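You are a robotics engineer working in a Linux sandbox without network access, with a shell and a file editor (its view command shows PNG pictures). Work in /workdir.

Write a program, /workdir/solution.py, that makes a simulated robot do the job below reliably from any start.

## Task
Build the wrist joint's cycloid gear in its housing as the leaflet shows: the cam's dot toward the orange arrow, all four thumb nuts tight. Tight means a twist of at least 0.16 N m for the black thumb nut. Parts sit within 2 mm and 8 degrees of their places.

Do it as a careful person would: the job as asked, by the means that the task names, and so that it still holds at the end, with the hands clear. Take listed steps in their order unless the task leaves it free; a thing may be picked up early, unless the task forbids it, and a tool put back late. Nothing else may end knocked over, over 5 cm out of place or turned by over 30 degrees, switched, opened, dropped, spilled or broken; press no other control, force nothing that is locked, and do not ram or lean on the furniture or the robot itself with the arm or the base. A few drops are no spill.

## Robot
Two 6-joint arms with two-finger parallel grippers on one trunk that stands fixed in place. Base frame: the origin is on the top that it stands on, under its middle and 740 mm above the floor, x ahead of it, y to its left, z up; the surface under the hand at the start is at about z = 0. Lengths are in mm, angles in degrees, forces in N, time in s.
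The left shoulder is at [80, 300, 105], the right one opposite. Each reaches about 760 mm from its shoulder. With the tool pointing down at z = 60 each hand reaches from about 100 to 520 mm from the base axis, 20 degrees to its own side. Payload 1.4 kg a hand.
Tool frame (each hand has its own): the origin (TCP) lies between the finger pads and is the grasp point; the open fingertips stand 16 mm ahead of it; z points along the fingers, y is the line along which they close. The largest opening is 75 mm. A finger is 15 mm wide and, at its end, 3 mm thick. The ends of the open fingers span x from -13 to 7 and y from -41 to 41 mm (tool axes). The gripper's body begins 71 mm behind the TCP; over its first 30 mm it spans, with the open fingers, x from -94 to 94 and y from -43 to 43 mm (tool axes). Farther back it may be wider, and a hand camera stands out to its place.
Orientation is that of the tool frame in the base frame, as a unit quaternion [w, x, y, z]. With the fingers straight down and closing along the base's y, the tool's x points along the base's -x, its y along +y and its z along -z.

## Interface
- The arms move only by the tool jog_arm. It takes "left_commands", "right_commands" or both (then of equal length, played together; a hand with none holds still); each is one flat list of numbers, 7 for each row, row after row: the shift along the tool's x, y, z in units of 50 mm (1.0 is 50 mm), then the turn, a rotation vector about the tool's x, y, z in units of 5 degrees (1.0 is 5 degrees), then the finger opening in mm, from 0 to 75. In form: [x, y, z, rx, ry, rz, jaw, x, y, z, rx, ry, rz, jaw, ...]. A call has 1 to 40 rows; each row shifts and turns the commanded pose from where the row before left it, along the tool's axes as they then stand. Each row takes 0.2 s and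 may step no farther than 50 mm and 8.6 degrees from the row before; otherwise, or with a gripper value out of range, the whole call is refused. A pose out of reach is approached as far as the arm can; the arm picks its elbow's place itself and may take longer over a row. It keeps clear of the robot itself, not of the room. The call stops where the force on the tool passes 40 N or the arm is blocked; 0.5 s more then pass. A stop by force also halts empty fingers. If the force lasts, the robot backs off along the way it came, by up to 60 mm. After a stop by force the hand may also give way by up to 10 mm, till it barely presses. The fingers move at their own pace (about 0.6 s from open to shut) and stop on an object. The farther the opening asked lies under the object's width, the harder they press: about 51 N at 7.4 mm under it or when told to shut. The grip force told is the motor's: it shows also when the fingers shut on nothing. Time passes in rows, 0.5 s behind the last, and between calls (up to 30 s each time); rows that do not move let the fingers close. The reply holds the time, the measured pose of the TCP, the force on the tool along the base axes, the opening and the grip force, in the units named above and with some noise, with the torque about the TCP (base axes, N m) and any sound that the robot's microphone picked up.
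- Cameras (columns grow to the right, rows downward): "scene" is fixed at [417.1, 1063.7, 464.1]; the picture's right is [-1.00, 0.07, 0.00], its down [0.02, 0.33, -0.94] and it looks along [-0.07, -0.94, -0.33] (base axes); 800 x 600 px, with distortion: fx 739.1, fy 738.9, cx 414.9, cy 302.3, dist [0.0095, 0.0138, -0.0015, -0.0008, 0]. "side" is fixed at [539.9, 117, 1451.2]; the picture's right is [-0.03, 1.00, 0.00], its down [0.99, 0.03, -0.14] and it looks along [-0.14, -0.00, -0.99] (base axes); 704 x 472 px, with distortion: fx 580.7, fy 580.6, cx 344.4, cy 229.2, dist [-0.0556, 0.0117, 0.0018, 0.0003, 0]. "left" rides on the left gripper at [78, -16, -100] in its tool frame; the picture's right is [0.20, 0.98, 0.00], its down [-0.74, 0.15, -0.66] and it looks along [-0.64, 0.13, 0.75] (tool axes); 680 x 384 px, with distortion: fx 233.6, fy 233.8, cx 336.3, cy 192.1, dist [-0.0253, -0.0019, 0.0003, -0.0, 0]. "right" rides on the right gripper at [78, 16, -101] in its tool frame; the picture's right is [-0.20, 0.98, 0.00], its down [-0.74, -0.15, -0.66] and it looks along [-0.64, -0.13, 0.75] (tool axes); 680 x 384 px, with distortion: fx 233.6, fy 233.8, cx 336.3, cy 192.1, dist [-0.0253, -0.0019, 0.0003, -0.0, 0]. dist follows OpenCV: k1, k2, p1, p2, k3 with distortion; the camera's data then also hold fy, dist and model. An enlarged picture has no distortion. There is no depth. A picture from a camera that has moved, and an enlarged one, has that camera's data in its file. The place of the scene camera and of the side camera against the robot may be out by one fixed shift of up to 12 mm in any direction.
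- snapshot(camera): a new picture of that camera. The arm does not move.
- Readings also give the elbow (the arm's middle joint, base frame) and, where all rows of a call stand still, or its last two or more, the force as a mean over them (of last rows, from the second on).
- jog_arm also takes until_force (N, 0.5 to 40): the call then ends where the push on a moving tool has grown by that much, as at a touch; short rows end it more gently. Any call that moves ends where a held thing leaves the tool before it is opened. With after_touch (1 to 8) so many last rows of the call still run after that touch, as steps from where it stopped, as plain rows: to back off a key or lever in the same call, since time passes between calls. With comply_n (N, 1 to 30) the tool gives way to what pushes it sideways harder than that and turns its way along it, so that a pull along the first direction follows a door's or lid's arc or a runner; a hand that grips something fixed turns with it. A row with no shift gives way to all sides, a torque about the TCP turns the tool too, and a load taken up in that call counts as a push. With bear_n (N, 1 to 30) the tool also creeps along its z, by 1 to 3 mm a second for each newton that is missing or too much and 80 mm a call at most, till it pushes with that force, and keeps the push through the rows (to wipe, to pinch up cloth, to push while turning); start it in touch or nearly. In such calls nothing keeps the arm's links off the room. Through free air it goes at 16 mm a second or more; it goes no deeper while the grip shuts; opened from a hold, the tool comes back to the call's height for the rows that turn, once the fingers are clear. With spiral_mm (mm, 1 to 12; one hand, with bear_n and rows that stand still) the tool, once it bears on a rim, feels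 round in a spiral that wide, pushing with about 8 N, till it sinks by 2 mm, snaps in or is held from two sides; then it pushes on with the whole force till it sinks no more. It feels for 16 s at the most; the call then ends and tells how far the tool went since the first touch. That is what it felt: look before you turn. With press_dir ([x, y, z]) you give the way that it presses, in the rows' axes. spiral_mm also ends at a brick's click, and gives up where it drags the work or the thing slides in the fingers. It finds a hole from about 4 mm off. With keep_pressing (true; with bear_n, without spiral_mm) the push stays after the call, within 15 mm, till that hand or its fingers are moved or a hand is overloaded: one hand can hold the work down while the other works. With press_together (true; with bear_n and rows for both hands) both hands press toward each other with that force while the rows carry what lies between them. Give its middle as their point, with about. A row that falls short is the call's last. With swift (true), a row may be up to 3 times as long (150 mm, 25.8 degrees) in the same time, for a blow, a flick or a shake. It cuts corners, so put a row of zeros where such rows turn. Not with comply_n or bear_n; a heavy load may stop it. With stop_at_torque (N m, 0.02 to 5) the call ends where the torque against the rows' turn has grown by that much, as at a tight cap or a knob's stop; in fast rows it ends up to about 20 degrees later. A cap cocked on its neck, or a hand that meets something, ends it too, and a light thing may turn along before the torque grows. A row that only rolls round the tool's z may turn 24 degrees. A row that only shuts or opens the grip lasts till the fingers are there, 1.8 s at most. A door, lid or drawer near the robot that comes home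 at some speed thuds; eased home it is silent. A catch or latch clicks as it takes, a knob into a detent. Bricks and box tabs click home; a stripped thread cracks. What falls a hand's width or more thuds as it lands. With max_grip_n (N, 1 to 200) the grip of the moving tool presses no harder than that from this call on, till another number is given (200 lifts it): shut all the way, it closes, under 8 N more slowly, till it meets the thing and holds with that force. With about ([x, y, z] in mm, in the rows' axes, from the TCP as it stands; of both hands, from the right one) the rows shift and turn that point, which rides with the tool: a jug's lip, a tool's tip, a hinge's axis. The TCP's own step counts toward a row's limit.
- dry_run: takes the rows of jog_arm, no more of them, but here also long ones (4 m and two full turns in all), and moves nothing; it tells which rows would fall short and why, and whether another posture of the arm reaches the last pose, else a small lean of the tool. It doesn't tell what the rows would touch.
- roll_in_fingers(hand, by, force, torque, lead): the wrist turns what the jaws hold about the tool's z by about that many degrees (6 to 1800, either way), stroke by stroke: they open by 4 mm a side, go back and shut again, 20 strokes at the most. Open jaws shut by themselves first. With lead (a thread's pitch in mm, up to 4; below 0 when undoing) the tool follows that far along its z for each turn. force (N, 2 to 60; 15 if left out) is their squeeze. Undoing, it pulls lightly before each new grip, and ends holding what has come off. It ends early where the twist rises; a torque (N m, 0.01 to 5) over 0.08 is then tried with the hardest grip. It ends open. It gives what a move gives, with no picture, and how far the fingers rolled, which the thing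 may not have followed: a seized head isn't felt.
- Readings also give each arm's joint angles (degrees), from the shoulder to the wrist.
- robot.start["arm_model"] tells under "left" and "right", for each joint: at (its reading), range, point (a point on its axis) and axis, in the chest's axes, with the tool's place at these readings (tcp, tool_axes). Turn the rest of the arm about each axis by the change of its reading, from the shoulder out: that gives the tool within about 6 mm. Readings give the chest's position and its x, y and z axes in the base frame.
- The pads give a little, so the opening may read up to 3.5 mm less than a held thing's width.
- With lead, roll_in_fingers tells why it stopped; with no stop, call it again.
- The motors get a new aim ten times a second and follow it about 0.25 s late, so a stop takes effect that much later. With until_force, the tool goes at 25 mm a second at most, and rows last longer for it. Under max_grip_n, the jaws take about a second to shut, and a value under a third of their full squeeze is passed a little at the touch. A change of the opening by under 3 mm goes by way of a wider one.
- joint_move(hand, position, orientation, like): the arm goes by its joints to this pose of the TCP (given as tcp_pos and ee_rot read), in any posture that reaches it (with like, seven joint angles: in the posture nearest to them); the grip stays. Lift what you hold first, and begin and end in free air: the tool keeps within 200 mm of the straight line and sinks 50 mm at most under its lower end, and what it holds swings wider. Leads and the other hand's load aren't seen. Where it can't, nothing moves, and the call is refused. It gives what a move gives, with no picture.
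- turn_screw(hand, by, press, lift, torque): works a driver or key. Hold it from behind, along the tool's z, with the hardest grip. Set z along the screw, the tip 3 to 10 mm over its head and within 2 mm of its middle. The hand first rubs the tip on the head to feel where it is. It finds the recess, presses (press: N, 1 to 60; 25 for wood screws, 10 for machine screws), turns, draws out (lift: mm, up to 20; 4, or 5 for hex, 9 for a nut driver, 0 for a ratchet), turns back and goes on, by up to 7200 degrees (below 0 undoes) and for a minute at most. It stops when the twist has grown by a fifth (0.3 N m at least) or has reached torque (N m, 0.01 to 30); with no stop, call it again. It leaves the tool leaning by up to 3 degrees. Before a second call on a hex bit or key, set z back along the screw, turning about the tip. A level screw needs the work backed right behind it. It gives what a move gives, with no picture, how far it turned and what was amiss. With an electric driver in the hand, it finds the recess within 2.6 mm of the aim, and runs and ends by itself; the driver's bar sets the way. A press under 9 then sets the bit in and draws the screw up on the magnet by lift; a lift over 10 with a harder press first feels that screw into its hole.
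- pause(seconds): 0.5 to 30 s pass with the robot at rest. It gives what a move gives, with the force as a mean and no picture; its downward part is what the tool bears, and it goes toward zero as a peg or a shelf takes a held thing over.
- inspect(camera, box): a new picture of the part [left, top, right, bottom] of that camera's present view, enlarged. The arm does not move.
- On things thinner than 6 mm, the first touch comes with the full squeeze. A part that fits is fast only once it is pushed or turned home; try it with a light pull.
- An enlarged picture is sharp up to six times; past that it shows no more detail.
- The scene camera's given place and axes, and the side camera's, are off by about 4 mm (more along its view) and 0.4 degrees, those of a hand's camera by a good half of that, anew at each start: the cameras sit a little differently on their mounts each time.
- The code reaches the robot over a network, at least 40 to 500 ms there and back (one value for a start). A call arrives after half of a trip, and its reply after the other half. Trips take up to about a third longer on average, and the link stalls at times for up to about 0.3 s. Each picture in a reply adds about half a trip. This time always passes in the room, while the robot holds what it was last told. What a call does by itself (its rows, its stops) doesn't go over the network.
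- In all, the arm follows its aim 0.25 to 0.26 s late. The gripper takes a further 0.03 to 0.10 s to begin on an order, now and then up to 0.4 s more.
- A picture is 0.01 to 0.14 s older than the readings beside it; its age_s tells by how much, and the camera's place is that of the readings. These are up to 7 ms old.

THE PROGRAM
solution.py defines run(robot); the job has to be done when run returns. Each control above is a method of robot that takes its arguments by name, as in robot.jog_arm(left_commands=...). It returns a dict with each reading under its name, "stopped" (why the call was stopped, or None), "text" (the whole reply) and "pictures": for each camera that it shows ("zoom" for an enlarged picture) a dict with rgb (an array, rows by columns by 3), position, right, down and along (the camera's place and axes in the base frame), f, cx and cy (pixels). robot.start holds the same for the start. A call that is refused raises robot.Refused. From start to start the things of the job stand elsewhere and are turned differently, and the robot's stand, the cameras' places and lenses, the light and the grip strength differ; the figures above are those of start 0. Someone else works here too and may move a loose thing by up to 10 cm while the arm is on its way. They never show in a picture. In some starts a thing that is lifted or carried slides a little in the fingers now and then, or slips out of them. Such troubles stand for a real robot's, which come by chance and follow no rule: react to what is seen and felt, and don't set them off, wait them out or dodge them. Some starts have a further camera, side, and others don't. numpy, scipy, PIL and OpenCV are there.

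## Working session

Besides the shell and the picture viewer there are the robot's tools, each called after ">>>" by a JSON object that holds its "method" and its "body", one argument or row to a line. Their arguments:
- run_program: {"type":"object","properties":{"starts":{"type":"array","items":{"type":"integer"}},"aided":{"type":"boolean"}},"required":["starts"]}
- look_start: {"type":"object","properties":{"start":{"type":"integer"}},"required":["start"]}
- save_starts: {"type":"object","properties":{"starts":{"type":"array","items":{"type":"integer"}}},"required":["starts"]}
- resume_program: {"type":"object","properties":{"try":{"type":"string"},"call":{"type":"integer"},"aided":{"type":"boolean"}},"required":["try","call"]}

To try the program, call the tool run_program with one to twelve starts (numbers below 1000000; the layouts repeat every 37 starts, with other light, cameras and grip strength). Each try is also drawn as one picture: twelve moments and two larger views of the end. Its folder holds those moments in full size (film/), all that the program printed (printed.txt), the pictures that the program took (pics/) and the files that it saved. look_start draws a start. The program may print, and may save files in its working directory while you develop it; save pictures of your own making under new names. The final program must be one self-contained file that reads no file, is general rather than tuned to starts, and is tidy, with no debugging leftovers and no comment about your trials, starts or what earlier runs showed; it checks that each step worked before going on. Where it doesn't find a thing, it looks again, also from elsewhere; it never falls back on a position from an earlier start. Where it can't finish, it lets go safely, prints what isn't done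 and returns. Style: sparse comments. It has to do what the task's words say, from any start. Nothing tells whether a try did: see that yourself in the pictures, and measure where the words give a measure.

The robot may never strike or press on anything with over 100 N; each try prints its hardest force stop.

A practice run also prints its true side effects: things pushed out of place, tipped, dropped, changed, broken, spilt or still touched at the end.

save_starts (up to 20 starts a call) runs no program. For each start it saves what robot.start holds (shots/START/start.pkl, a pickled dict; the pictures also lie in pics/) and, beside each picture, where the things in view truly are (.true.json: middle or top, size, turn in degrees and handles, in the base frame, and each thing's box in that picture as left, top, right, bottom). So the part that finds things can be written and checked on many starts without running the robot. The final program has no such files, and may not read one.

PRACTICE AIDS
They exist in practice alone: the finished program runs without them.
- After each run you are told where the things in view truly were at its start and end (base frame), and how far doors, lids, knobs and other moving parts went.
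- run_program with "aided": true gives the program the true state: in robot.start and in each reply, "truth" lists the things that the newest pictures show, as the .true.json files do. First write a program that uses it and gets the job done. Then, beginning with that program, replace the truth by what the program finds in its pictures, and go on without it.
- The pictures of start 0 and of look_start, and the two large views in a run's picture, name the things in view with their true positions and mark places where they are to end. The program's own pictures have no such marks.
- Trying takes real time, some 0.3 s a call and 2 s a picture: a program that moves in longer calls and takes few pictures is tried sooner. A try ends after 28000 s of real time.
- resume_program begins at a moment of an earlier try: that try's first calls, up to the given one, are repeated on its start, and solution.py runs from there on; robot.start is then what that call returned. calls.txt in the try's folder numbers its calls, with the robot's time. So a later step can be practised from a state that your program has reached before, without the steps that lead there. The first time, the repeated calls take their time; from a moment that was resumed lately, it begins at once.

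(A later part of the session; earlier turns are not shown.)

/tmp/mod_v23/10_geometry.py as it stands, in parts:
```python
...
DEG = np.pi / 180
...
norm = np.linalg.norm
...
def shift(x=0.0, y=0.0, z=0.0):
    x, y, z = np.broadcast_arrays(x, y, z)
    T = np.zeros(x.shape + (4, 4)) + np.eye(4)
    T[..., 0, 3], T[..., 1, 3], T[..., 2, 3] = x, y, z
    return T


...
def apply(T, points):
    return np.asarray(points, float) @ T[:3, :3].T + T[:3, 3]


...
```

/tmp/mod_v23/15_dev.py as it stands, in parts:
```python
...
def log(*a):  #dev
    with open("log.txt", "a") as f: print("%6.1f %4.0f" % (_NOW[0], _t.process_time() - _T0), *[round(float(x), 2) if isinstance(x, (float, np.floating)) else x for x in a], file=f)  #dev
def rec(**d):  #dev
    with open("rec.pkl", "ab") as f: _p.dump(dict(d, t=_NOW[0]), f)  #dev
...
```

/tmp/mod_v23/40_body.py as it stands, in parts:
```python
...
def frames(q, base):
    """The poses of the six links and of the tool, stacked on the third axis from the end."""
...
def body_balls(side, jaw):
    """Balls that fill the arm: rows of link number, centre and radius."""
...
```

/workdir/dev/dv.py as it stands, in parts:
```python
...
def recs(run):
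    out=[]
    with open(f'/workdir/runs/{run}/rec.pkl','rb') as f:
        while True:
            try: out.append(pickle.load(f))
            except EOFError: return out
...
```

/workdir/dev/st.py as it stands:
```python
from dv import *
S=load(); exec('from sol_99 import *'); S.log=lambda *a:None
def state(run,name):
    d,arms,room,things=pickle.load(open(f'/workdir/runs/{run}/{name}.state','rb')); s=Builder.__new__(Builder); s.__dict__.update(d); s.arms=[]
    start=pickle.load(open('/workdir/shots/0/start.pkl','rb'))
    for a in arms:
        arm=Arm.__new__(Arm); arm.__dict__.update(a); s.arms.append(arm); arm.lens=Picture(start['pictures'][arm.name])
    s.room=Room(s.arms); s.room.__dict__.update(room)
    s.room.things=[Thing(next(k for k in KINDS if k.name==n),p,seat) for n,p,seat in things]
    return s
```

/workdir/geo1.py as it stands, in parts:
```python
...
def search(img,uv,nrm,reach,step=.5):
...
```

>>> {"method": "run_program", "body": {
  "starts": [37,45,46,47,48,49,51,52,55,64]
}}

```text
start 37: the program ran to its end; ended at 1653 s after 1318 calls; force stops 0; side effects: none; picture: runs/023_start37/film.png
truly, at the start (base frame, mm): eccentric cam middle [398.0, 217.0, 9.0], turned 151.0 degrees; bronze roller middle [437.0, 53.0, 8.0], turned 129.0 degrees; bronze roller middle [470.0, 155.0, 8.0], turned -99.0 degrees; bronze roller middle [725.0, 194.0, 8.0], turned -50.0 degrees; bronze roller middle [533.0, 258.0, 8.0], turned -103.0 degrees; bronze roller middle [496.0, 249.0, 8.0], turned -144.0 degrees; bronze roller middle [528.0, 340.0, 8.0], turned 64.0 degrees; bronze roller middle [295.0, 211.0, 8.0], turned -171.0 degrees; bronze roller middle [572.0, 398.0, 8.0], turned -78.0 degrees; cycloid disc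 middle [265.0, 296.0, 12.0], turned 118.0 degrees; output flange middle [90.0, 129.0, 20.0], turned 153.0 degrees; ball bearing middle [300.0, -251.0, 5.0], turned -135.0 degrees; gear cover middle [257.0, -53.0, 11.0], turned -133.0 degrees; black thumb nut middle [81.0, 27.0, 8.0], turned -90.0 degrees; black thumb nut middle [86.0, -72.0, 8.0], turned 84.0 degrees; black thumb nut middle [232.0, -201.0, 8.0], turned -112.0 degrees
truly, at the end (base frame, mm): eccentric cam middle [356.0, 122.0, 65.0], turned -135.0 degrees; bronze roller middle [332.0, 98.0, 64.0], turned 125.0 degrees; bronze roller middle [383.0, 98.0, 64.0], turned -114.0 degrees; bronze roller middle [321.0, 124.0, 64.0], turned -78.0 degrees; bronze roller middle [383.0, 149.0, 64.0], turned -138.0 degrees; bronze roller middle [393.0, 124.0, 64.0], turned -149.0 degrees; bronze roller middle [357.0, 160.0, 64.0], turned 38.0 degrees; bronze roller middle [357.0, 88.0, 64.0], turned 114.0 degrees; bronze roller middle [332.0, 149.0, 64.0], turned -124.0 degrees; cycloid disc middle [357.0, 121.0, 68.0], turned 122.0 degrees; output flange middle [357.0, 124.0, 94.0], turned 173.0 degrees; ball bearing middle [357.0, 124.0, 90.0], turned -90.0 degrees; gear cover middle [357.0, 124.0, 97.0], turned -45.0 degrees; black thumb nut middle [357.0, 53.0, 101.0], turned 46.0 degrees; black thumb nut middle [357.0, 194.0, 101.0], turned 136.0 degrees; black thumb nut middle [286.0, 124.0, 101.0], turned -118.0 degrees
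Mishap: the left arm was stopped: stopped in row 10 (left hand): the held thing left the tool; the commanded pose is now the measured one.
The gear is built.

start 45: the program ran to its end; ended at 1998 s after 1313 calls; force stops 0; side effects: none; picture: runs/023_start45/film.png
truly, at the start (base frame, mm): eccentric cam middle [386.0, 10.0, 9.0], turned -77.0 degrees; bronze roller middle [482.0, 108.0, 8.0], turned 11.0 degrees; bronze roller middle [562.0, 225.0, 8.0], turned -44.0 degrees; bronze roller middle [685.0, 179.0, 8.0], turned 31.0 degrees; bronze roller middle [477.0, 297.0, 8.0], turned 157.0 degrees; bronze roller middle [281.0, 175.0, 8.0], turned 159.0 degrees; bronze roller middle [465.0, 231.0, 8.0], turned -117.0 degrees; bronze roller middle [519.0, 162.0, 8.0], turned 30.0 degrees; bronze roller middle [566.0, 164.0, 8.0], turned -145.0 degrees; cycloid disc middle [281.0, 272.0, 12.0], turned 48.0 degrees; output flange middle [130.0, 162.0, 20.0], turned -69.0 degrees; ball bearing middle [293.0, -259.0, 5.0], turned -130.0 degrees; gear cover middle [242.0, -65.0, 11.0], turned -119.0 degrees; black thumb nut middle [163.0, -169.0, 8.0], turned 2.0 degrees; black thumb nut middle [71.0, 68.0, 8.0], turned -61.0 degrees; black thumb nut middle [49.0, -71.0, 8.0], turned -10.0 degrees
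truly, at the end (base frame, mm): eccentric cam middle [356.0, 122.0, 65.0], turned -134.0 degrees; bronze roller middle [357.0, 88.0, 64.0], turned 24.0 degrees; bronze roller middle [332.0, 149.0, 64.0], turned -80.0 degrees; bronze roller middle [321.0, 124.0, 64.0], turned 4.0 degrees; bronze roller middle [357.0, 160.0, 64.0], turned 132.0 degrees; bronze roller middle [332.0, 98.0, 64.0], turned 144.0 degrees; bronze roller middle [383.0, 98.0, 64.0], turned -143.0 degrees; bronze roller middle [393.0, 124.0, 64.0], turned 34.0 degrees; bronze roller middle [383.0, 149.0, 64.0], turned -151.0 degrees; cycloid disc middle [355.0, 121.0, 68.0], turned 71.0 degrees; output flange middle [357.0, 124.0, 94.0], turned -84.0 degrees; ball bearing middle [358.0, 124.0, 90.0], turned -75.0 degrees; gear cover middle [358.0, 123.0, 97.0], turned -45.0 degrees; black thumb nut middle [357.0, 194.0, 101.0], turned 21.0 degrees; black thumb nut middle [357.0, 53.0, 101.0], turned 118.0 degrees; black thumb nut middle [428.0, 124.0, 101.0], turned -179.0 degrees
Mishap: the left arm was stopped: out of reach.
Mishap: the left arm was stopped: out of reach.
The gear is built.

start 46: the program ran to its end; ended at 2494 s after 1684 calls; force stops 0; side effects: none; picture: runs/023_start46/film.png
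truly, at the start (base frame, mm): eccentric cam middle [90.0, 170.0, 9.0], turned 171.0 degrees; bronze roller middle [257.0, -49.0, 8.0], turned -24.0 degrees; bronze roller middle [174.0, 70.0, 8.0], turned 135.0 degrees; bronze roller middle [184.0, 16.0, 8.0], turned 130.0 degrees; bronze roller middle [129.0, 209.0, 8.0], turned -47.0 degrees; bronze roller middle [379.0, -237.0, 8.0], turned 80.0 degrees; bronze roller middle [126.0, 26.0, 8.0], turned -67.0 degrees; bronze roller middle [399.0, 298.0, 8.0], turned 26.0 degrees; bronze roller middle [278.0, 111.0, 8.0], turned 136.0 degrees; cycloid disc middle [310.0, 38.0, 12.0], turned -154.0 degrees; output flange middle [737.0, -177.0, 20.0], turned -88.0 degrees; ball bearing middle [455.0, -257.0, 5.0], turned 63.0 degrees; gear cover middle [536.0, -156.0, 11.0], turned -39.0 degrees; black thumb nut middle [284.0, -143.0, 8.0], turned 49.0 degrees; black thumb nut middle [622.0, -244.0, 8.0], turned 19.0 degrees; black thumb nut middle [475.0, -34.0, 8.0], turned 68.0 degrees
truly, at the end (base frame, mm): eccentric cam middle [373.0, -69.0, 65.0], turned -45.0 degrees; bronze roller middle [397.0, -93.0, 64.0], turned -108.0 degrees; bronze roller middle [346.0, -42.0, 64.0], turned 100.0 degrees; bronze roller middle [371.0, -31.0, 64.0], turned 75.0 degrees; bronze roller middle [371.0, -103.0, 64.0], turned -160.0 degrees; bronze roller middle [408.0, -67.0, 64.0], turned 85.0 degrees; bronze roller middle [336.0, -67.0, 64.0], turned -102.0 degrees; bronze roller middle [346.0, -92.0, 64.0], turned -8.0 degrees; bronze roller middle [397.0, -42.0, 64.0], turned 111.0 degrees; cycloid disc middle [374.0, -69.0, 68.0], turned 161.0 degrees; output flange middle [371.0, -67.0, 94.0], turned -45.0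 degrees; ball bearing middle [372.0, -67.0, 90.0], turned 88.0 degrees; gear cover middle [372.0, -67.0, 97.0], turned -45.0 degrees; black thumb nut middle [442.0, -67.0, 101.0], turned 85.0 degrees; black thumb nut middle [371.0, -138.0, 101.0], turned 4.0 degrees; black thumb nut middle [301.0, -67.0, 101.0], turned 11.0 degrees
Mishap: the left arm was stopped: out of reach.
Mishap: the left arm was stopped: out of reach.
Mishap: the right arm was stopped: out of reach.
Mishap: the right arm was stopped: out of reach.
Mishap: the left arm was stopped: out of reach.
Mishap: the right arm was stopped: stopped in row 4 (right hand): the held thing left the tool; the commanded pose is now the measured one.
Mishap: the right arm was stopped: out of reach.
Mishap: the right arm was stopped: out of reach.
Mishap: no thumb nut can be got at.
Mishap: the right arm was stopped: out of reach.
Mishap: the right arm was stopped: stopped in row 1 (right hand): the held thing left the tool; the commanded pose is now the measured one.
Mishap: the right arm was stopped: stopped in row 14 (right hand): the held thing left the tool; the commanded pose is now the measured one.
The gear is built.

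start 47: the program ran to its end; ended at 2116 s after 1533 calls; force stops 0; side effects: none; picture: runs/023_start47/film.png
truly, at the start (base frame, mm): eccentric cam middle [517.0, 393.0, 9.0], turned -48.0 degrees; bronze roller middle [613.0, 246.0, 8.0], turned 121.0 degrees; bronze roller middle [549.0, 246.0, 8.0], turned -93.0 degrees; bronze roller middle [555.0, 115.0, 8.0], turned 33.0 degrees; bronze roller middle [253.0, 237.0, 8.0], turned 142.0 degrees; bronze roller middle [562.0, 161.0, 8.0], turned 41.0 degrees; bronze roller middle [489.0, 81.0, 8.0], turned -123.0 degrees; bronze roller middle [280.0, 315.0, 8.0], turned 18.0 degrees; bronze roller middle [485.0, 311.0, 8.0], turned -159.0 degrees; cycloid disc middle [694.0, 116.0, 12.0], turned -134.0 degrees; output flange middle [37.0, -105.0, 20.0], turned 32.0 degrees; ball bearing middle [380.0, 179.0, 5.0], turned 57.0 degrees; gear cover middle [222.0, -140.0, 11.0], turned -146.0 degrees; black thumb nut middle [213.0, 122.0, 8.0], turned 116.0 degrees; black thumb nut middle [292.0, -297.0, 8.0], turned -52.0 degrees; black thumb nut middle [159.0, 10.0, 8.0], turned -129.0 degrees
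truly, at the end (base frame, mm): eccentric cam middle [355.0, 52.0, 65.0], turned -136.0 degrees; bronze roller middle [321.0, 53.0, 64.0], turned 57.0 degrees; bronze roller middle [383.0, 78.0, 64.0], turned -118.0 degrees; bronze roller middle [357.0, 17.0, 64.0], turned 8.0 degrees; bronze roller middle [393.0, 53.0, 64.0], turned 34.0 degrees; bronze roller middle [332.0, 27.0, 64.0], turned -127.0 degrees; bronze roller middle [357.0, 89.0, 64.0], turned -17.0 degrees; bronze roller middle [332.0, 79.0, 64.0], turned 145.0 degrees; cycloid disc middle [355.0, 53.0, 68.0], turned -83.0 degrees; output flange middle [357.0, 53.0, 94.0], turned 122.0 degrees; ball bearing middle [357.0, 53.0, 90.0], turned 11.0 degrees; gear cover middle [357.0, 52.0, 97.0], turned -45.0 degrees; black thumb nut middle [357.0, 124.0, 101.0], turned 100.0 degrees; black thumb nut middle [286.0, 53.0, 101.0], turned -36.0 degrees; black thumb nut middle [428.0, 53.0, 101.0], turned -130.0 degrees; black thumb nut middle [357.0, -18.0, 101.0], turned -24.0 degrees
The gear is built.

start 48: the program ran to its end; ended at 2012 s after 1402 calls; force stops 0; side effects: none; picture: runs/023_start48/film.png
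truly, at the start (base frame, mm): eccentric cam middle [534.0, 68.0, 9.0], turned 137.0 degrees; bronze roller middle [620.0, 199.0, 8.0], turned 177.0 degrees; bronze roller middle [277.0, 209.0, 8.0], turned -171.0 degrees; bronze roller middle [403.0, 284.0, 8.0], turned -76.0 degrees; bronze roller middle [718.0, 298.0, 8.0], turned 78.0 degrees; bronze roller middle [493.0, 306.0, 8.0], turned 167.0 degrees; bronze roller middle [418.0, 390.0, 8.0], turned 175.0 degrees; bronze roller middle [479.0, 50.0, 8.0], turned 87.0 degrees; bronze roller middle [605.0, 238.0, 8.0], turned -29.0 degrees; cycloid disc middle [514.0, 240.0, 12.0], turned 150.0 degrees; output flange middle [98.0, -62.0, 20.0], turned 132.0 degrees; ball bearing middle [226.0, -250.0, 5.0], turned -56.0 degrees; gear cover middle [309.0, -47.0, 11.0], turned -138.0 degrees; black thumb nut middle [166.0, 137.0, 8.0], turned -37.0 degrees; black thumb nut middle [200.0, 228.0, 8.0], turned -78.0 degrees; black thumb nut middle [265.0, 61.0, 8.0], turned 146.0 degrees
truly, at the end (base frame, mm): eccentric cam middle [391.0, 87.0, 65.0], turned -135.0 degrees; bronze roller middle [429.0, 88.0, 64.0], turned 163.0 degrees; bronze roller middle [367.0, 63.0, 64.0], turned 174.0 degrees; bronze roller middle [367.0, 114.0, 64.0], turned 72.0 degrees; bronze roller middle [393.0, 124.0, 64.0], turned 131.0 degrees; bronze roller middle [357.0, 88.0, 64.0], turned 101.0 degrees; bronze roller middle [418.0, 114.0, 64.0], turned -43.0 degrees; cycloid disc middle [392.0, 87.0, 68.0], turned 174.0 degrees; output flange middle [393.0, 88.0, 94.0], turned 174.0 degrees; ball bearing middle [393.0, 89.0, 90.0], turned -22.0 degrees; gear cover middle [393.0, 89.0, 97.0], turned -135.0 degrees;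 black thumb nut middle [392.0, 159.0, 101.0], turned -33.0 degrees; black thumb nut middle [463.0, 88.0, 101.0], turned -153.0 degrees; black thumb nut middle [392.0, 18.0, 101.0], turned 118.0 degrees; black thumb nut middle [322.0, 88.0, 101.0], turned 66.0 degrees; leaflet middle [562.0, -99.0, 133.0], turned -135.0 degrees
Mishap: no roller can be got at.
The gear is built.

start 49: the program ran to its end; ended at 1432 s after 1151 calls; force stops 0; side effects: none; picture: runs/023_start49/film.png
truly, at the start (base frame, mm): eccentric cam middle [179.0, -95.0, 9.0], turned -31.0 degrees; bronze roller middle [276.0, 101.0, 8.0], turned -139.0 degrees; bronze roller middle [215.0, 66.0, 8.0], turned 42.0 degrees; bronze roller middle [186.0, 4.0, 8.0], turned -67.0 degrees; bronze roller middle [213.0, 167.0, 8.0], turned -17.0 degrees; bronze roller middle [49.0, 160.0, 8.0], turned -105.0 degrees; bronze roller middle [357.0, 255.0, 8.0], turned 63.0 degrees; bronze roller middle [198.0, 290.0, 8.0], turned 28.0 degrees; bronze roller middle [380.0, 80.0, 8.0], turned 70.0 degrees; cycloid disc middle [273.0, 10.0, 12.0], turned -11.0 degrees; output flange middle [643.0, -318.0, 20.0], turned -123.0 degrees; ball bearing middle [488.0, -60.0, 5.0], turned 164.0 degrees; gear cover middle [531.0, -175.0, 11.0], turned -54.0 degrees; black thumb nut middle [255.0, -74.0, 8.0], turned -120.0 degrees; black thumb nut middle [362.0, -205.0, 8.0], turned 145.0 degrees; black thumb nut middle [371.0, -335.0, 8.0], turned -37.0 degrees
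truly, at the end (base frame, mm): bronze roller middle [408.0, -67.0, 64.0], turned -174.0 degrees; bronze roller middle [371.0, -31.0, 64.0], turned -13.0 degrees; bronze roller middle [397.0, -42.0, 64.0], turned -92.0 degrees; bronze roller middle [346.0, -42.0, 64.0], turned -37.0 degrees; bronze roller middle [371.0, -103.0, 64.0], turned 159.0 degrees; bronze roller middle [335.0, -67.0, 64.0], turned -12.0 degrees; bronze roller middle [346.0, -93.0, 64.0], turned 43.0 degrees; bronze roller middle [397.0, -93.0, 64.0], turned 44.0 degrees; cycloid disc middle [372.0, -68.0, 68.0], turned -45.0 degrees; output flange middle [371.0, -67.0, 94.0], turned -96.0 degrees; ball bearing middle [372.0, -67.0, 90.0], turned -161.0 degrees; gear cover middle [372.0, -67.0, 97.0], turned -45.0 degrees; black thumb nut middle [301.0, -67.0, 108.0], turned -104.0 degrees; black thumb nut middle [442.0, -67.0, 108.0], turned 169.0 degrees; black thumb nut middle [371.0, 4.0, 108.0], turned 8.0 degrees; black thumb nut middle [766.0, -184.0, 8.0], turned -154.0 degrees
Mishap: the right arm cannot reach there.
Mishap: the right arm was stopped: stopped in row 33 (right hand): the arm was blocked; the commanded pose is now the measured one.
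Mishap: no thumb nut can be got at.
Mishap: the right arm cannot reach there.
Mishap: the right arm cannot reach there.
Mishap: the right arm cannot reach there.
Mishap: no thumb nut can be got at.
Mishap: the right arm cannot reach there.
Mishap: no thumb nut can be got at.
Mishap: the right arm cannot reach there.
Mishap: the right arm cannot reach there.
Mishap: no thumb nut can be got at.
Mishap: the right arm was stopped: stopped in row 17 (right hand): the arm was blocked; the commanded pose is now the measured one.
Mishap: the right arm was stopped: stopped in row 2 (right hand): the arm was blocked; the commanded pose is now the measured one.
Mishap: no thumb nut can be got at.
Mishap: no thumb nut can be got at.
Mishap: the right arm cannot reach there.
Stopping: it did not work in several tries.
Not done: 1 x thumb nut not set in, 4 x thumb nut not tight.

start 51: the program ran to its end; ended at 1970 s after 1524 calls; force stops 0; side effects: none; picture: runs/023_start51/film.png
truly, at the start (base frame, mm): eccentric cam middle [532.0, 204.0, 9.0], turned -179.0 degrees; bronze roller middle [569.0, 268.0, 8.0], turned 71.0 degrees; bronze roller middle [668.0, 309.0, 8.0], turned 151.0 degrees; bronze roller middle [353.0, 431.0, 8.0], turned -120.0 degrees; bronze roller middle [455.0, 105.0, 8.0], turned -3.0 degrees; bronze roller middle [229.0, 157.0, 8.0], turned -164.0 degrees; bronze roller middle [455.0, 180.0, 8.0], turned -71.0 degrees; bronze roller middle [309.0, 14.0, 8.0], turned 63.0 degrees; bronze roller middle [467.0, 235.0, 8.0], turned -24.0 degrees; cycloid disc middle [391.0, 338.0, 12.0], turned -161.0 degrees; output flange middle [64.0, 69.0, 20.0], turned -57.0 degrees; ball bearing middle [169.0, 141.0, 5.0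], turned 12.0 degrees; gear cover middle [223.0, -72.0, 11.0], turned -144.0 degrees; black thumb nut middle [280.0, -238.0, 8.0], turned -112.0 degrees; black thumb nut middle [354.0, 247.0, 8.0], turned 14.0 degrees; black thumb nut middle [282.0, -167.0, 8.0], turned 9.0 degrees
truly, at the end (base frame, mm): eccentric cam middle [356.0, 122.0, 65.0], turned -134.0 degrees; bronze roller middle [332.0, 149.0, 64.0], turned -145.0 degrees; bronze roller middle [393.0, 124.0, 64.0], turned -90.0 degrees; bronze roller middle [357.0, 88.0, 64.0], turned -67.0 degrees; bronze roller middle [383.0, 98.0, 64.0], turned 74.0 degrees; cycloid disc middle [357.0, 122.0, 68.0], turned 174.0 degrees; output flange middle [357.0, 123.0, 94.0], turned 173.0 degrees; ball bearing middle [357.0, 124.0, 90.0], turned 27.0 degrees; gear cover middle [358.0, 123.0, 97.0], turned -45.0 degrees; black thumb nut middle [428.0, 124.0, 101.0], turned 84.0 degrees; black thumb nut middle [357.0, 53.0, 101.0], turned -17.0 degrees; black thumb nut middle [357.0, 194.0, 101.0], turned 28.0 degrees; black thumb nut middle [286.0, 124.0, 101.0], turned -119.0 degrees; leaflet middle [544.0, -44.0, 133.0], turned -135.0 degrees
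Mishap: the left arm was stopped: out of reach.
Mishap: the left arm was stopped: out of reach.
Mishap: the left arm was stopped: out of reach.
Mishap: the left arm was stopped: out of reach.
Mishap: the left arm was stopped: out of reach.
Mishap: the left arm was stopped: out of reach.
Mishap: the left arm was stopped: out of reach.
Mishap: the left arm was stopped: out of reach.
Mishap: the left arm was stopped: out of reach.
Mishap: the left arm was stopped: out of reach.
Mishap: the left arm was stopped: out of reach.
Mishap: the left arm was stopped: out of reach.
Mishap: the left arm was stopped: out of reach.
The gear is built.

start 52: the program ran to its end; ended at 1856 s after 1636 calls; force stops 0; side effects: none; picture: runs/023_start52/film.png
truly, at the start (base frame, mm): eccentric cam middle [213.0, -93.0, 9.0], turned -139.0 degrees; bronze roller middle [360.0, 168.0, 8.0], turned -107.0 degrees; bronze roller middle [290.0, 312.0, 8.0], turned 165.0 degrees; bronze roller middle [308.0, 202.0, 8.0], turned -37.0 degrees; bronze roller middle [234.0, 189.0, 8.0], turned 56.0 degrees; bronze roller middle [112.0, 89.0, 8.0], turned -14.0 degrees; bronze roller middle [328.0, 247.0, 8.0], turned -137.0 degrees; bronze roller middle [214.0, 129.0, 8.0], turned 128.0 degrees; bronze roller middle [190.0, 71.0, 8.0], turned -146.0 degrees; cycloid disc middle [297.0, 385.0, 12.0], turned 139.0 degrees; output flange middle [338.0, -274.0, 20.0], turned 52.0 degrees; ball bearing middle [423.0, 178.0, 5.0], turned 8.0 degrees; gear cover middle [327.0, -137.0, 11.0], turned -15.0 degrees; black thumb nut middle [227.0, -15.0, 8.0], turned 47.0 degrees; black thumb nut middle [486.0, -164.0, 8.0], turned 115.0 degrees; black thumb nut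 middle [426.0, 75.0, 8.0], turned -56.0 degrees
truly, at the end (base frame, mm): eccentric cam middle [315.0, 88.0, 65.0], turned -90.0 degrees; bronze roller middle [315.0, 54.0, 64.0], turned 74.0 degrees; bronze roller middle [290.0, 64.0, 64.0], turned 115.0 degrees; bronze roller middle [351.0, 90.0, 64.0], turned -56.0 degrees; bronze roller middle [315.0, 126.0, 64.0], turned 83.0 degrees; bronze roller middle [279.0, 90.0, 64.0], turned 15.0 degrees; bronze roller middle [290.0, 115.0, 64.0], turned -177.0 degrees; bronze roller middle [341.0, 64.0, 64.0], turned 168.0 degrees; bronze roller middle [340.0, 115.0, 64.0], turned -105.0 degrees; cycloid disc middle [316.0, 87.0, 68.0], turned 116.0 degrees; output flange middle [315.0, 90.0, 94.0], turned 116.0 degrees; ball bearing middle [315.0, 90.0, 90.0], turned -22.0 degrees; gear cover middle [315.0, 90.0, 97.0], turned 0.0 degrees; black thumb nut middle [265.0, 140.0, 101.0], turned 62.0 degrees; black thumb nut middle [365.0, 140.0, 101.0], turned 132.0 degrees; black thumb nut middle [365.0, 40.0, 101.0], turned -141.0 degrees
Mishap: the right arm was stopped: stopped in row 9 (right hand): the held thing left the tool; the commanded pose is now the measured one.
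The gear is built.

start 55: the program ran to its end; ended at 1298 s after 1237 calls; force stops 0; side effects: none; picture: runs/023_start55/film.png
truly, at the start (base frame, mm): eccentric cam middle [288.0, -176.0, 9.0], turned -165.0 degrees; bronze roller middle [506.0, -46.0, 8.0], turned -115.0 degrees; bronze roller middle [171.0, 59.0, 8.0], turned 145.0 degrees; bronze roller middle [325.0, -191.0, 8.0], turned -130.0 degrees; bronze roller middle [297.0, 283.0, 8.0], turned 161.0 degrees; bronze roller middle [79.0, 136.0, 8.0], turned -154.0 degrees; bronze roller middle [140.0, 90.0, 8.0], turned 40.0 degrees; bronze roller middle [318.0, 12.0, 8.0], turned -67.0 degrees; bronze roller middle [293.0, 100.0, 8.0], turned 88.0 degrees; cycloid disc middle [240.0, -96.0, 12.0], turned 15.0 degrees; output flange middle [678.0, -270.0, 20.0], turned 168.0 degrees; ball bearing middle [337.0, -301.0, 5.0], turned -158.0 degrees; gear cover middle [507.0, -193.0, 11.0], turned 53.0 degrees; black thumb nut middle [773.0, -135.0, 8.0], turned 138.0 degrees; black thumb nut middle [485.0, -371.0, 8.0], turned -73.0 degrees; black thumb nut middle [642.0, -420.0, 8.0], turned 68.0 degrees
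truly, at the end (base frame, mm): eccentric cam middle [373.0, -69.0, 65.0], turned -45.0 degrees; bronze roller middle [397.0, -42.0, 64.0], turned -121.0 degrees; bronze roller middle [346.0, -42.0, 64.0], turned 111.0 degrees; bronze roller middle [407.0, -67.0, 64.0], turned -143.0 degrees; bronze roller middle [371.0, -103.0, 64.0], turned 107.0 degrees; bronze roller middle [346.0, -93.0, 64.0], turned 150.0 degrees; bronze roller middle [336.0, -67.0, 64.0], turned 5.0 degrees; bronze roller middle [397.0, -93.0, 64.0], turned -122.0 degrees; bronze roller middle [371.0, -31.0, 64.0], turned 44.0 degrees; cycloid disc middle [372.0, -69.0, 68.0], turned 6.0 degrees; output flange middle [371.0, -67.0, 94.0], turned -148.0 degrees; ball bearing middle [371.0, -66.0, 90.0], turned -123.0 degrees; gear cover middle [371.0, -66.0, 97.0], turned 45.0 degrees; black thumb nut middle [736.0, -157.0, 8.0], turned 141.0 degrees; black thumb nut middle [371.0, 4.0, 108.0], turned 7.0 degrees; black thumb nut middle [446.0, -51.0, 12.0], turned 158.0 degrees
Mishap: no thumb nut can be got at.
Mishap: no thumb nut can be got at.
Mishap: no thumb nut can be got at.
Stopping: it did not work in several tries.
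Not done: 1 x thumb nut not set in, 4 x thumb nut not tight.

start 64: the program ran to its end; ended at 2313 s after 2052 calls; force stops 0; side effects: none; picture: runs/023_start64/film.png
truly, at the start (base frame, mm): eccentric cam middle [145.0, 109.0, 9.0], turned -14.0 degrees; bronze roller middle [308.0, 264.0, 8.0], turned 5.0 degrees; bronze roller middle [225.0, 20.0, 8.0], turned -142.0 degrees; bronze roller middle [248.0, 241.0, 8.0], turned 92.0 degrees; bronze roller middle [241.0, 188.0, 8.0], turned -49.0 degrees; bronze roller middle [308.0, -127.0, 8.0], turned 76.0 degrees; bronze roller middle [301.0, 66.0, 8.0], turned 175.0 degrees; bronze roller middle [288.0, -185.0, 8.0], turned 21.0 degrees; bronze roller middle [257.0, -103.0, 8.0], turned 94.0 degrees; cycloid disc middle [53.0, 98.0, 12.0], turned -28.0 degrees; output flange middle [602.0, -346.0, 20.0], turned 59.0 degrees; ball bearing middle [753.0, -270.0, 5.0], turned -139.0 degrees; gear cover middle [486.0, -199.0, 11.0], turned -92.0 degrees; black thumb nut middle [625.0, -224.0, 8.0], turned -133.0 degrees; black thumb nut middle [278.0, -310.0, 8.0], turned 69.0 degrees; black thumb nut middle [675.0, -154.0, 8.0], turned 84.0 degrees
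truly, at the end (base frame, mm): eccentric cam middle [373.0, -69.0, 65.0], turned -45.0 degrees; bronze roller middle [371.0, -103.0, 64.0], turned -40.0 degrees; bronze roller middle [346.0, -41.0, 64.0], turned -167.0 degrees; bronze roller middle [346.0, -93.0, 64.0], turned 37.0 degrees; bronze roller middle [335.0, -67.0, 64.0], turned -67.0 degrees; bronze roller middle [397.0, -92.0, 64.0], turned 72.0 degrees; bronze roller middle [371.0, -31.0, 64.0], turned 130.0 degrees; bronze roller middle [397.0, -42.0, 64.0], turned 25.0 degrees; bronze roller middle [408.0, -67.0, 64.0], turned 78.0 degrees; cycloid disc middle [373.0, -67.0, 68.0], turned -96.0 degrees; output flange middle [372.0, -67.0, 94.0], turned 109.0 degrees; ball bearing middle [371.0, -67.0, 90.0], turned 2.0 degrees; gear cover middle [371.0, -66.0, 97.0], turned -135.0 degrees; black thumb nut middle [371.0, 4.0, 101.0], turned -41.0 degrees; black thumb nut middle [442.0, -67.0, 101.0], turned 70.0 degrees; black thumb nut middle [371.0, -138.0, 101.0], turned 47.0 degrees
Mishap: no thumb nut can be got at.
The gear is built.
```

```bash
cd /workdir; for s in 45 46 51; do echo == $s; grep -B3 "TROUBLE.*out of reach" runs/023_start$s/log.txt | grep -v TROUBLE | grep -v "^--" | cut -c1-250 | head -7; done
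```

```text
== 45
 737.4  133     steer [ -5.19   1.04 -14.53] -> [ 3.72 -0.45  1.39] lag [-0.54  0.46  0.06  0.04  0.42 -0.45] [ 0.6 -0.9 -0.2]
 738.4  133   ! left hand out of reach, approached as far as the arm can: row 1 (row 1: the arm would meet the robot's body; short by 3.0 mm and 0.0 degrees)
 739.4  133 ANEW [-0.06 -0.32 -0.08 -0.12  0.   -0.1 ]
 745.7  134     steer [ -2.31   1.56 -22.73] -> [ 1.36 -0.94  1.45] lag [-0.14  0.1   0.34 -0.2   0.16 -0.22] [-0.9 -0.3  0.2]
 747.1  134   ! left hand out of reach, approached as far as the arm can: row 3 (row 3: the arm would meet the robot's body; short by 4.0 mm and 0.0 degrees)
 748.1  134 ANEW [ 0.07 -0.18 -0.1  -0.17  0.1   0.04]
== 46
 147.1   75 PLAN cam 0 4.43 True 10.0
 155.6   75   ! left hand out of reach, approached as far as the arm can: row 16 (row 16: the arm would meet the robot's body; short by 6.0 mm and 4.0 degrees)
 156.6   75 ANEW [-0.13 -0.08 -0.23  0.12 -0.04 -0.05]
 167.4   77     steer [  1.    -0.14 -13.52] -> [ 0.28 -1.07  5.49] lag [-0.34  0.61  0.96 -1.04 -0.42 -0.55] [-0.5  0.1  0.2]
 168.4   77   ! left hand out of reach, approached as far as the arm can: row 1 (row 1: the arm would meet the robot's body; short by 7.0 mm and 0.0 degrees)
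 169.3   77 ANEW [ 0.05 -0.1  -0.19  0.23 -0.1  -0.06]
 169.3   79 PLAN cam 0 3.26 True 10.0
== 51
 940.0  179 sight thumb nut left  q [-88.82  27.42  84.6   40.86   8.77  22.15] moved [0.   0.   0.   4.29 4.17 4.  ] lag [ 0.03  0.15 -0.3   0.18 -0.02 -0.03]
 942.4  179   ! left hand out of reach, approached as far as the arm can: row 4 (row 4: the arm would meet the robot's body; short by 4.0 mm and 0.0 degrees)
 943.2  179 ANEW [ 0.08 -0.11 -0.27  0.26  0.25  0.11]
 943.2  179 PLAN thumb nut 3 1.52 True 10.0
 948.5  179   ! left hand out of reach, approached as far as the arm can: row 19 (row 19: the arm would meet the robot's body; short by 6.0 mm and 3.0 degrees)
 949.3  179 ANEW [ 0.03  0.1  -0.17  0.07  0.    0.03]
 949.3  180 PLAN thumb nut 3 3.58 True 10.0
```

```bash
cd /workdir/dev; cat > /tmp/q.py <<'E'
import sys,re; sys.path.insert(0,'/workdir/dev')
from st import *
def near(name,q,jaw):
    side=1 if name=='left' else -1; F=frames(q,np.array([60,300*side,0.])); B=body_balls(side,jaw)
    c=np.array([apply(F[int(b[0])],b[1:4]) for b in B]); d=norm(c[:,:2],axis=1)-B[:,4]; k=d.argmin(); return d[k],c[k],B[k],F[6][:3,3]
ok=[]
for run in sorted(os.listdir('/workdir/runs')):
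    if not run.startswith('023'): continue
    L=[(float(l.split()[0]),l) for l in open(f'/workdir/runs/{run}/log.txt') if 'out of reach, app' in l]
    for r in recs(run):
        if r.get('what')!='move': continue
        m=[l for t,l in L if abs(t-r['t'])<.06]
        if m:
            row=int(re.search(r'\(row (\d+)',m[0]).group(1)); d,c,B,t=near(r['arm'],r['path'][row-1],r['jaw']); d2=near(r['arm'],r['q'],r['jaw'])[0]
            print(run[-2:],r['arm'][0],'%.0f %.0f'%(d,d2),c.round(),B.round(),'tcp',t.round(),m[0].split('(row')[1][3:42] if 'body' not in m[0] else '')
        elif norm(frames(r['path'][-1],np.array([60,300*(1 if r['arm']=='left' else -1),0.]))[6,:2,3])<220:
            d,c,B,t=near(r['arm'],r['path'][-1],r['jaw']); ok.append((d,c.round(),B.round(),t.round()))
ok.sort(key=lambda o:o[0])
for o in ok[:60:5]: print('ok %.0f'%o[0],*o[1:])
E
python3 /tmp/q.py
```

```text
45 l 43 48 [ 58.  19. 104.] [  6.  -5. -30. -80.  18.] tcp [54. 52. 25.] 
45 l 46 48 [ 62.  19. 108.] [  6.  -5. -30. -80.  18.] tcp [57. 52. 29.] 
46 l 147 150 [ 91. 132. 148.] [  6. -80.  29. -55.  14.] tcp [122. 187.  68.] 
46 l 125 127 [126. 114. 198.] [  3. -55.   0.  74.  45.] tcp [ 99. 178.  22.] 
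46 r 55 63 [ 97. -30. 319.] [  2. -45.   0.  50.  46.] tcp [ 85. 173.  66.] 
46 r 41 42 [ 82. -28. 318.] [  2. -45.   0.  50.  46.] tcp [ 95. 176.  68.] 
46 l 156 157 [  9. 175. 170.] [   6.   86.  -18. -109.   19.] tcp [ 99. 184.  63.] 
46 r 74 76 [110. -47. 324.] [  2. -45.   0.  50.  46.] tcp [130. 217.  25.] 
46 r 76 77 [116. -39. 317.] [  2. -45.   0.  50.  46.] tcp [130. 217.  26.] 
46 r 251 250 [ 126. -267.  223.] [  1.   0.   0. 130.  44.] tcp [ 375. -134.  115.]  the arm can't take that pose from this
51 l 27 25 [ 68.  -8. 324.] [  2. -60.   0. 150.  42.] tcp [  63. -167.   49.] 
51 l 46 50 [ 87. -11. 337.] [  2. -60.   0. 105.  42.] tcp [  59. -172.   68.] 
51 l 65 57 [106.  12. 343.] [  2. -60.   0. 105.  42.] tcp [  65. -168.   70.] 
51 l 33 33 [ 74. -11. 327.] [  2. -60.   0. 150.  42.] tcp [  66. -166.   53.] 
51 l 46 46 [ 87. -11. 338.] [  2. -60.   0. 105.  42.] tcp [  60. -171.   68.] 
51 l -29 -32 [  0. -13. 329.] [  2. -60.   0. 105.  42.] tcp [  50. -173.   69.] 
51 l 49 51 [ 91.   4. 324.] [  2. -60.   0. 150.  42.] tcp [  71. -165.   52.] 
51 l 46 49 [ 88.  -3. 342.] [  2. -60.   0. 105.  42.] tcp [  62. -169.   69.] 
51 l 59 53 [100.   7. 344.] [  2. -60.   0. 105.  42.] tcp [  66. -166.   71.] 
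51 l 22 22 [ 63.  -8. 318.] [  2. -60.   0. 150.  42.] tcp [  62. -168.   41.] 
51 l 39 37 [ 79. -15. 331.] [  2. -60.   0. 150.  42.] tcp [  68. -166.   59.] 
51 l 43 44 [ 82.  20. 350.] [  2. -60.   0. 105.  42.] tcp [  73. -167.   66.] 
51 l 33 34 [ 74. -11. 327.] [  2. -60.   0. 150.  42.] tcp [  66. -166.   52.] 
ok 7 [ 48.   8. 322.] [  2. -60.   0. 150.  42.] [58. 85. 34.]
ok 8 [ 50.   6. 325.] [  2. -60.   0. 150.  42.] [61. 85. 39.]
ok 16 [ 58.  -4. 329.] [  2. -60.   0. 150.  42.] [ 51. -94.  43.]
ok 16 [ -2.  35. 151.] [   6.   86.  -18. -109.   19.] [60. 52. 27.]
ok 16 [ -2.  35. 152.] [   6.   86.  -18. -109.   19.] [61. 52. 28.]
ok 18 [ 60.   3. 340.] [  2. -60.   0. 150.  42.] [ 54. -90.  59.]
ok 21 [ 63.  -3. 350.] [  2. -60.   0. 105.  42.] [ 68. 142.  76.]
ok 21 [ 63.   5. 334.] [  2. -60.   0. 105.  42.] [ 69. 143.  46.]
ok 23 [ 64.  10. 355.] [  2. -60.   0. 150.  42.] [ 59. -84.  80.]
ok 24 [ 63. -22. 443.] [  2. -60.   0. 200.  42.] [104.  45. 210.]
ok 29 [ 48.  -5. 196.] [   6.   86.  -18. -109.   19.] [84. 38. 68.]
ok 35 [ 76.   8. 312.] [  2. -60.   0. 150.  42.] [86. 89. 20.]
```

```bash
cd /workdir/dev; cat > /tmp/q.py <<'E'
import sys,re; sys.path.insert(0,'/workdir/dev')
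from st import *
D=[]
for run in sorted(os.listdir('/workdir/runs')):
    if int(run[:3])<12 or not os.path.exists(f'/workdir/runs/{run}/rec.pkl'): continue
    L=[(float(l.split()[0]),l) for l in open(f'/workdir/runs/{run}/log.txt') if 'out of reach, app' in l]
    for r in recs(run):
        if r.get('what')!='move': continue
        m=[l for t,l in L if abs(t-r['t'])<.06]; side=1 if r['arm']=='left' else -1
        if m:
            if 'body' not in m[0]: continue
            row=int(re.search(r'\(row (\d+)',m[0]).group(1)); D.append((1,side,r['path'][row-1],r['jaw'],float(re.search(r'short by ([\d.]+)',m[0]).group(1))))
            D+=[(0,side,q,r['jaw'],0) for q in r['path'][:row-1]]
        else: D+=[(0,side,q,r['jaw'],0) for q in r['path']]
pickle.dump(D,open('/tmp/D.pkl','wb'))
bad=np.array([d[0] for d in D])>0; side=np.array([d[1] for d in D]); q=np.array([d[2] for d in D])
F=frames(q,np.zeros(3)); F[:,:,0,3]+=60; F[:,:,1,3]+=300*side[:,None]
pts={'tcp':F[:,6,:3,3],'cam':(F[:,6]@shift(80,0,-100))[:,:3,3],'body':(F[:,6]@shift(-44,0,-100))[:,:3,3],'j5':F[:,4,:3,3],'j4':F[:,3,:3,3],'elb':F[:,2,:3,3]}
for k in np.nonzero(bad)[0]:
    o=np.array([60,300*side[k]]); p=np.array([60,-300*side[k]]); 
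    print(side[k],(q[k]/DEG).round().astype(int),D[k][3],D[k][4],*['%s %.0f/%.0f/%.0f z%.0f'%(n,norm(v[k,:2]-o),norm(v[k,:2]-p),norm(v[k,:2]),v[k,2]) for n,v in pts.items() if n in('tcp','cam','body','j5')])
for nm,c in (('own',1),('other',-1),('pole',0)):
    cen=np.c_[np.full(len(q),60*abs(c)),300*side*c]
    print(nm,'ok minima',*['%s %.0f'%(n,norm(v[:,:2]-cen,axis=1)[~bad&(v[:,2]<230)].min()) for n,v in pts.items() if n!='elb'])
E
python3 /tmp/q.py
```

```text
Traceback (most recent call last):
  File "/tmp/q.py", line 6, in <module>
    L=[(float(l.split()[0]),l) for l in open(f'/workdir/runs/{run}/log.txt') if 'out of reach, app' in l]
                                        ~~~~^^^^^^^^^^^^^^^^^^^^^^^^^^^^^^^^
FileNotFoundError: [Errno 2] No such file or directory: '/workdir/runs/014_start7/log.txt'
```

```bash
cd /workdir/dev; sed -i "s#{run}/rec.pkl'): continue#{run}/log.txt'): continue#" /tmp/q.py; python3 /tmp/q.py
```

```text
Traceback (most recent call last):
  File "/tmp/q.py", line 7, in <module>
    for r in recs(run):
             ~~~~^^^^^
  File "/workdir/dev/dv.py", line 35, in recs
    with open(f'/workdir/runs/{run}/rec.pkl','rb') as f:
         ~~~~^^^^^^^^^^^^^^^^^^^^^^^^^^^^^^^^^^^^^
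FileNotFoundError: [Errno 2] No such file or directory: '/workdir/runs/020_start32/rec.pkl'
```

```bash
cd /workdir; ls; wc -l mod/*.py; ls runs | tail -15; cat /tmp/q.py | head -60; cat /tmp/ed.py; cat /tmp/mv.py
```

```text
Hs.pkl
__pycache__
build.sh
calib.pkl
dev
e1.py
e2.py
e3.py
e4.py
e5.py
geo1.py
geo2.py
geo3.py
geo4.py
lay.py
mod
mont.py
montage.py
pics
runs
shots
solution.py
src
start0
t1.py
t2.py
t3.py
t4.py
v
   100 mod/10_geometry.py
    21 mod/15_dev.py
   258 mod/20_vision.py
   181 mod/30_things.py
   117 mod/40_body.py
   234 mod/45_arm.py
    84 mod/50_sight.py
   133 mod/60_room.py
   421 mod/70_eyes.py
   184 mod/75_plan.py
   239 mod/80_hands.py
   227 mod/85_fitting.py
   138 mod/90_job.py
  2337 total
019_start34
019_start5
020_start32
021_start32
022_start32
023_start37
023_start45
023_start46
023_start47
023_start48
023_start49
023_start51
023_start52
023_start55
023_start64
import sys,re; sys.path.insert(0,'/workdir/dev')
from st import *
D=[]
for run in sorted(os.listdir('/workdir/runs')):
    if int(run[:3])<12 or not os.path.exists(f'/workdir/runs/{run}/log.txt'): continue
    L=[(float(l.split()[0]),l) for l in open(f'/workdir/runs/{run}/log.txt') if 'out of reach, app' in l]
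    for r in recs(run):
        if r.get('what')!='move': continue
        m=[l for t,l in L if abs(t-r['t'])<.06]; side=1 if r['arm']=='left' else -1
        if m:
            if 'body' not in m[0]: continue
            row=int(re.search(r'\(row (\d+)',m[0]).group(1)); D.append((1,side,r['path'][row-1],r['jaw'],float(re.search(r'short by ([\d.]+)',m[0]).group(1))))
            D+=[(0,side,q,r['jaw'],0) for q in r['path'][:row-1]]
        else: D+=[(0,side,q,r['jaw'],0) for q in r['path']]
pickle.dump(D,open('/tmp/D.pkl','wb'))
bad=np.array([d[0] for d in D])>0; side=np.array([d[1] for d in D]); q=np.array([d[2] for d in D])
F=frames(q,np.zeros(3)); F[:,:,0,3]+=60; F[:,:,1,3]+=300*side[:,None]
pts={'tcp':F[:,6,:3,3],'cam':(F[:,6]@shift(80,0,-100))[:,:3,3],'body':(F[:,6]@shift(-44,0,-100))[:,:3,3],'j5':F[:,4,:3,3],'j4':F[:,3,:3,3],'elb':F[:,2,:3,3]}
for k in np.nonzero(bad)[0]:
    o=np.array([60,300*side[k]]); p=np.array([60,-300*side[k]]); 
    print(side[k],(q[k]/DEG).round().astype(int),D[k][3],D[k][4],*['%s %.0f/%.0f/%.0f z%.0f'%(n,norm(v[k,:2]-o),norm(v[k,:2]-p),norm(v[k,:2]),v[k,2]) for n,v in pts.items() if n in('tcp','cam','body','j5')])
for nm,c in (('own',1),('other',-1),('pole',0)):
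    cen=np.c_[np.full(len(q),60*abs(c)),300*side*c]
    print(nm,'ok minima',*['%s %.0f'%(n,norm(v[:,:2]-cen,axis=1)[~bad&(v[:,2]<230)].min()) for n,v in pts.items() if n!='elb'])
def sub(f,a,b,n=1):
    f='/workdir/mod/'+[x for x in __import__('os').listdir('/workdir/mod') if x.startswith(str(f))][0]
    s=open(f).read(); assert s.count(a)>=1,(f,a); assert n==0 or s.count(a)==1,('many',a); open(f,'w').write(s.replace(a,b))
import sys; sys.path.insert(0,'/workdir/dev')
from dv import *
D=np.pi/180; np.set_printoptions(precision=1)
for r in recs(sys.argv[1]):
    if r['what']=='move' and float(sys.argv[2])<=r['t']<=float(sys.argv[3]): print(r['t'],r['arm'][0],len(r['path']),'q',r['q']/D,'lag',(r['path'][-1]-r['q'])/D,'F',r['force'],r['load'],round(r['jaw'],1),r['width'])
```

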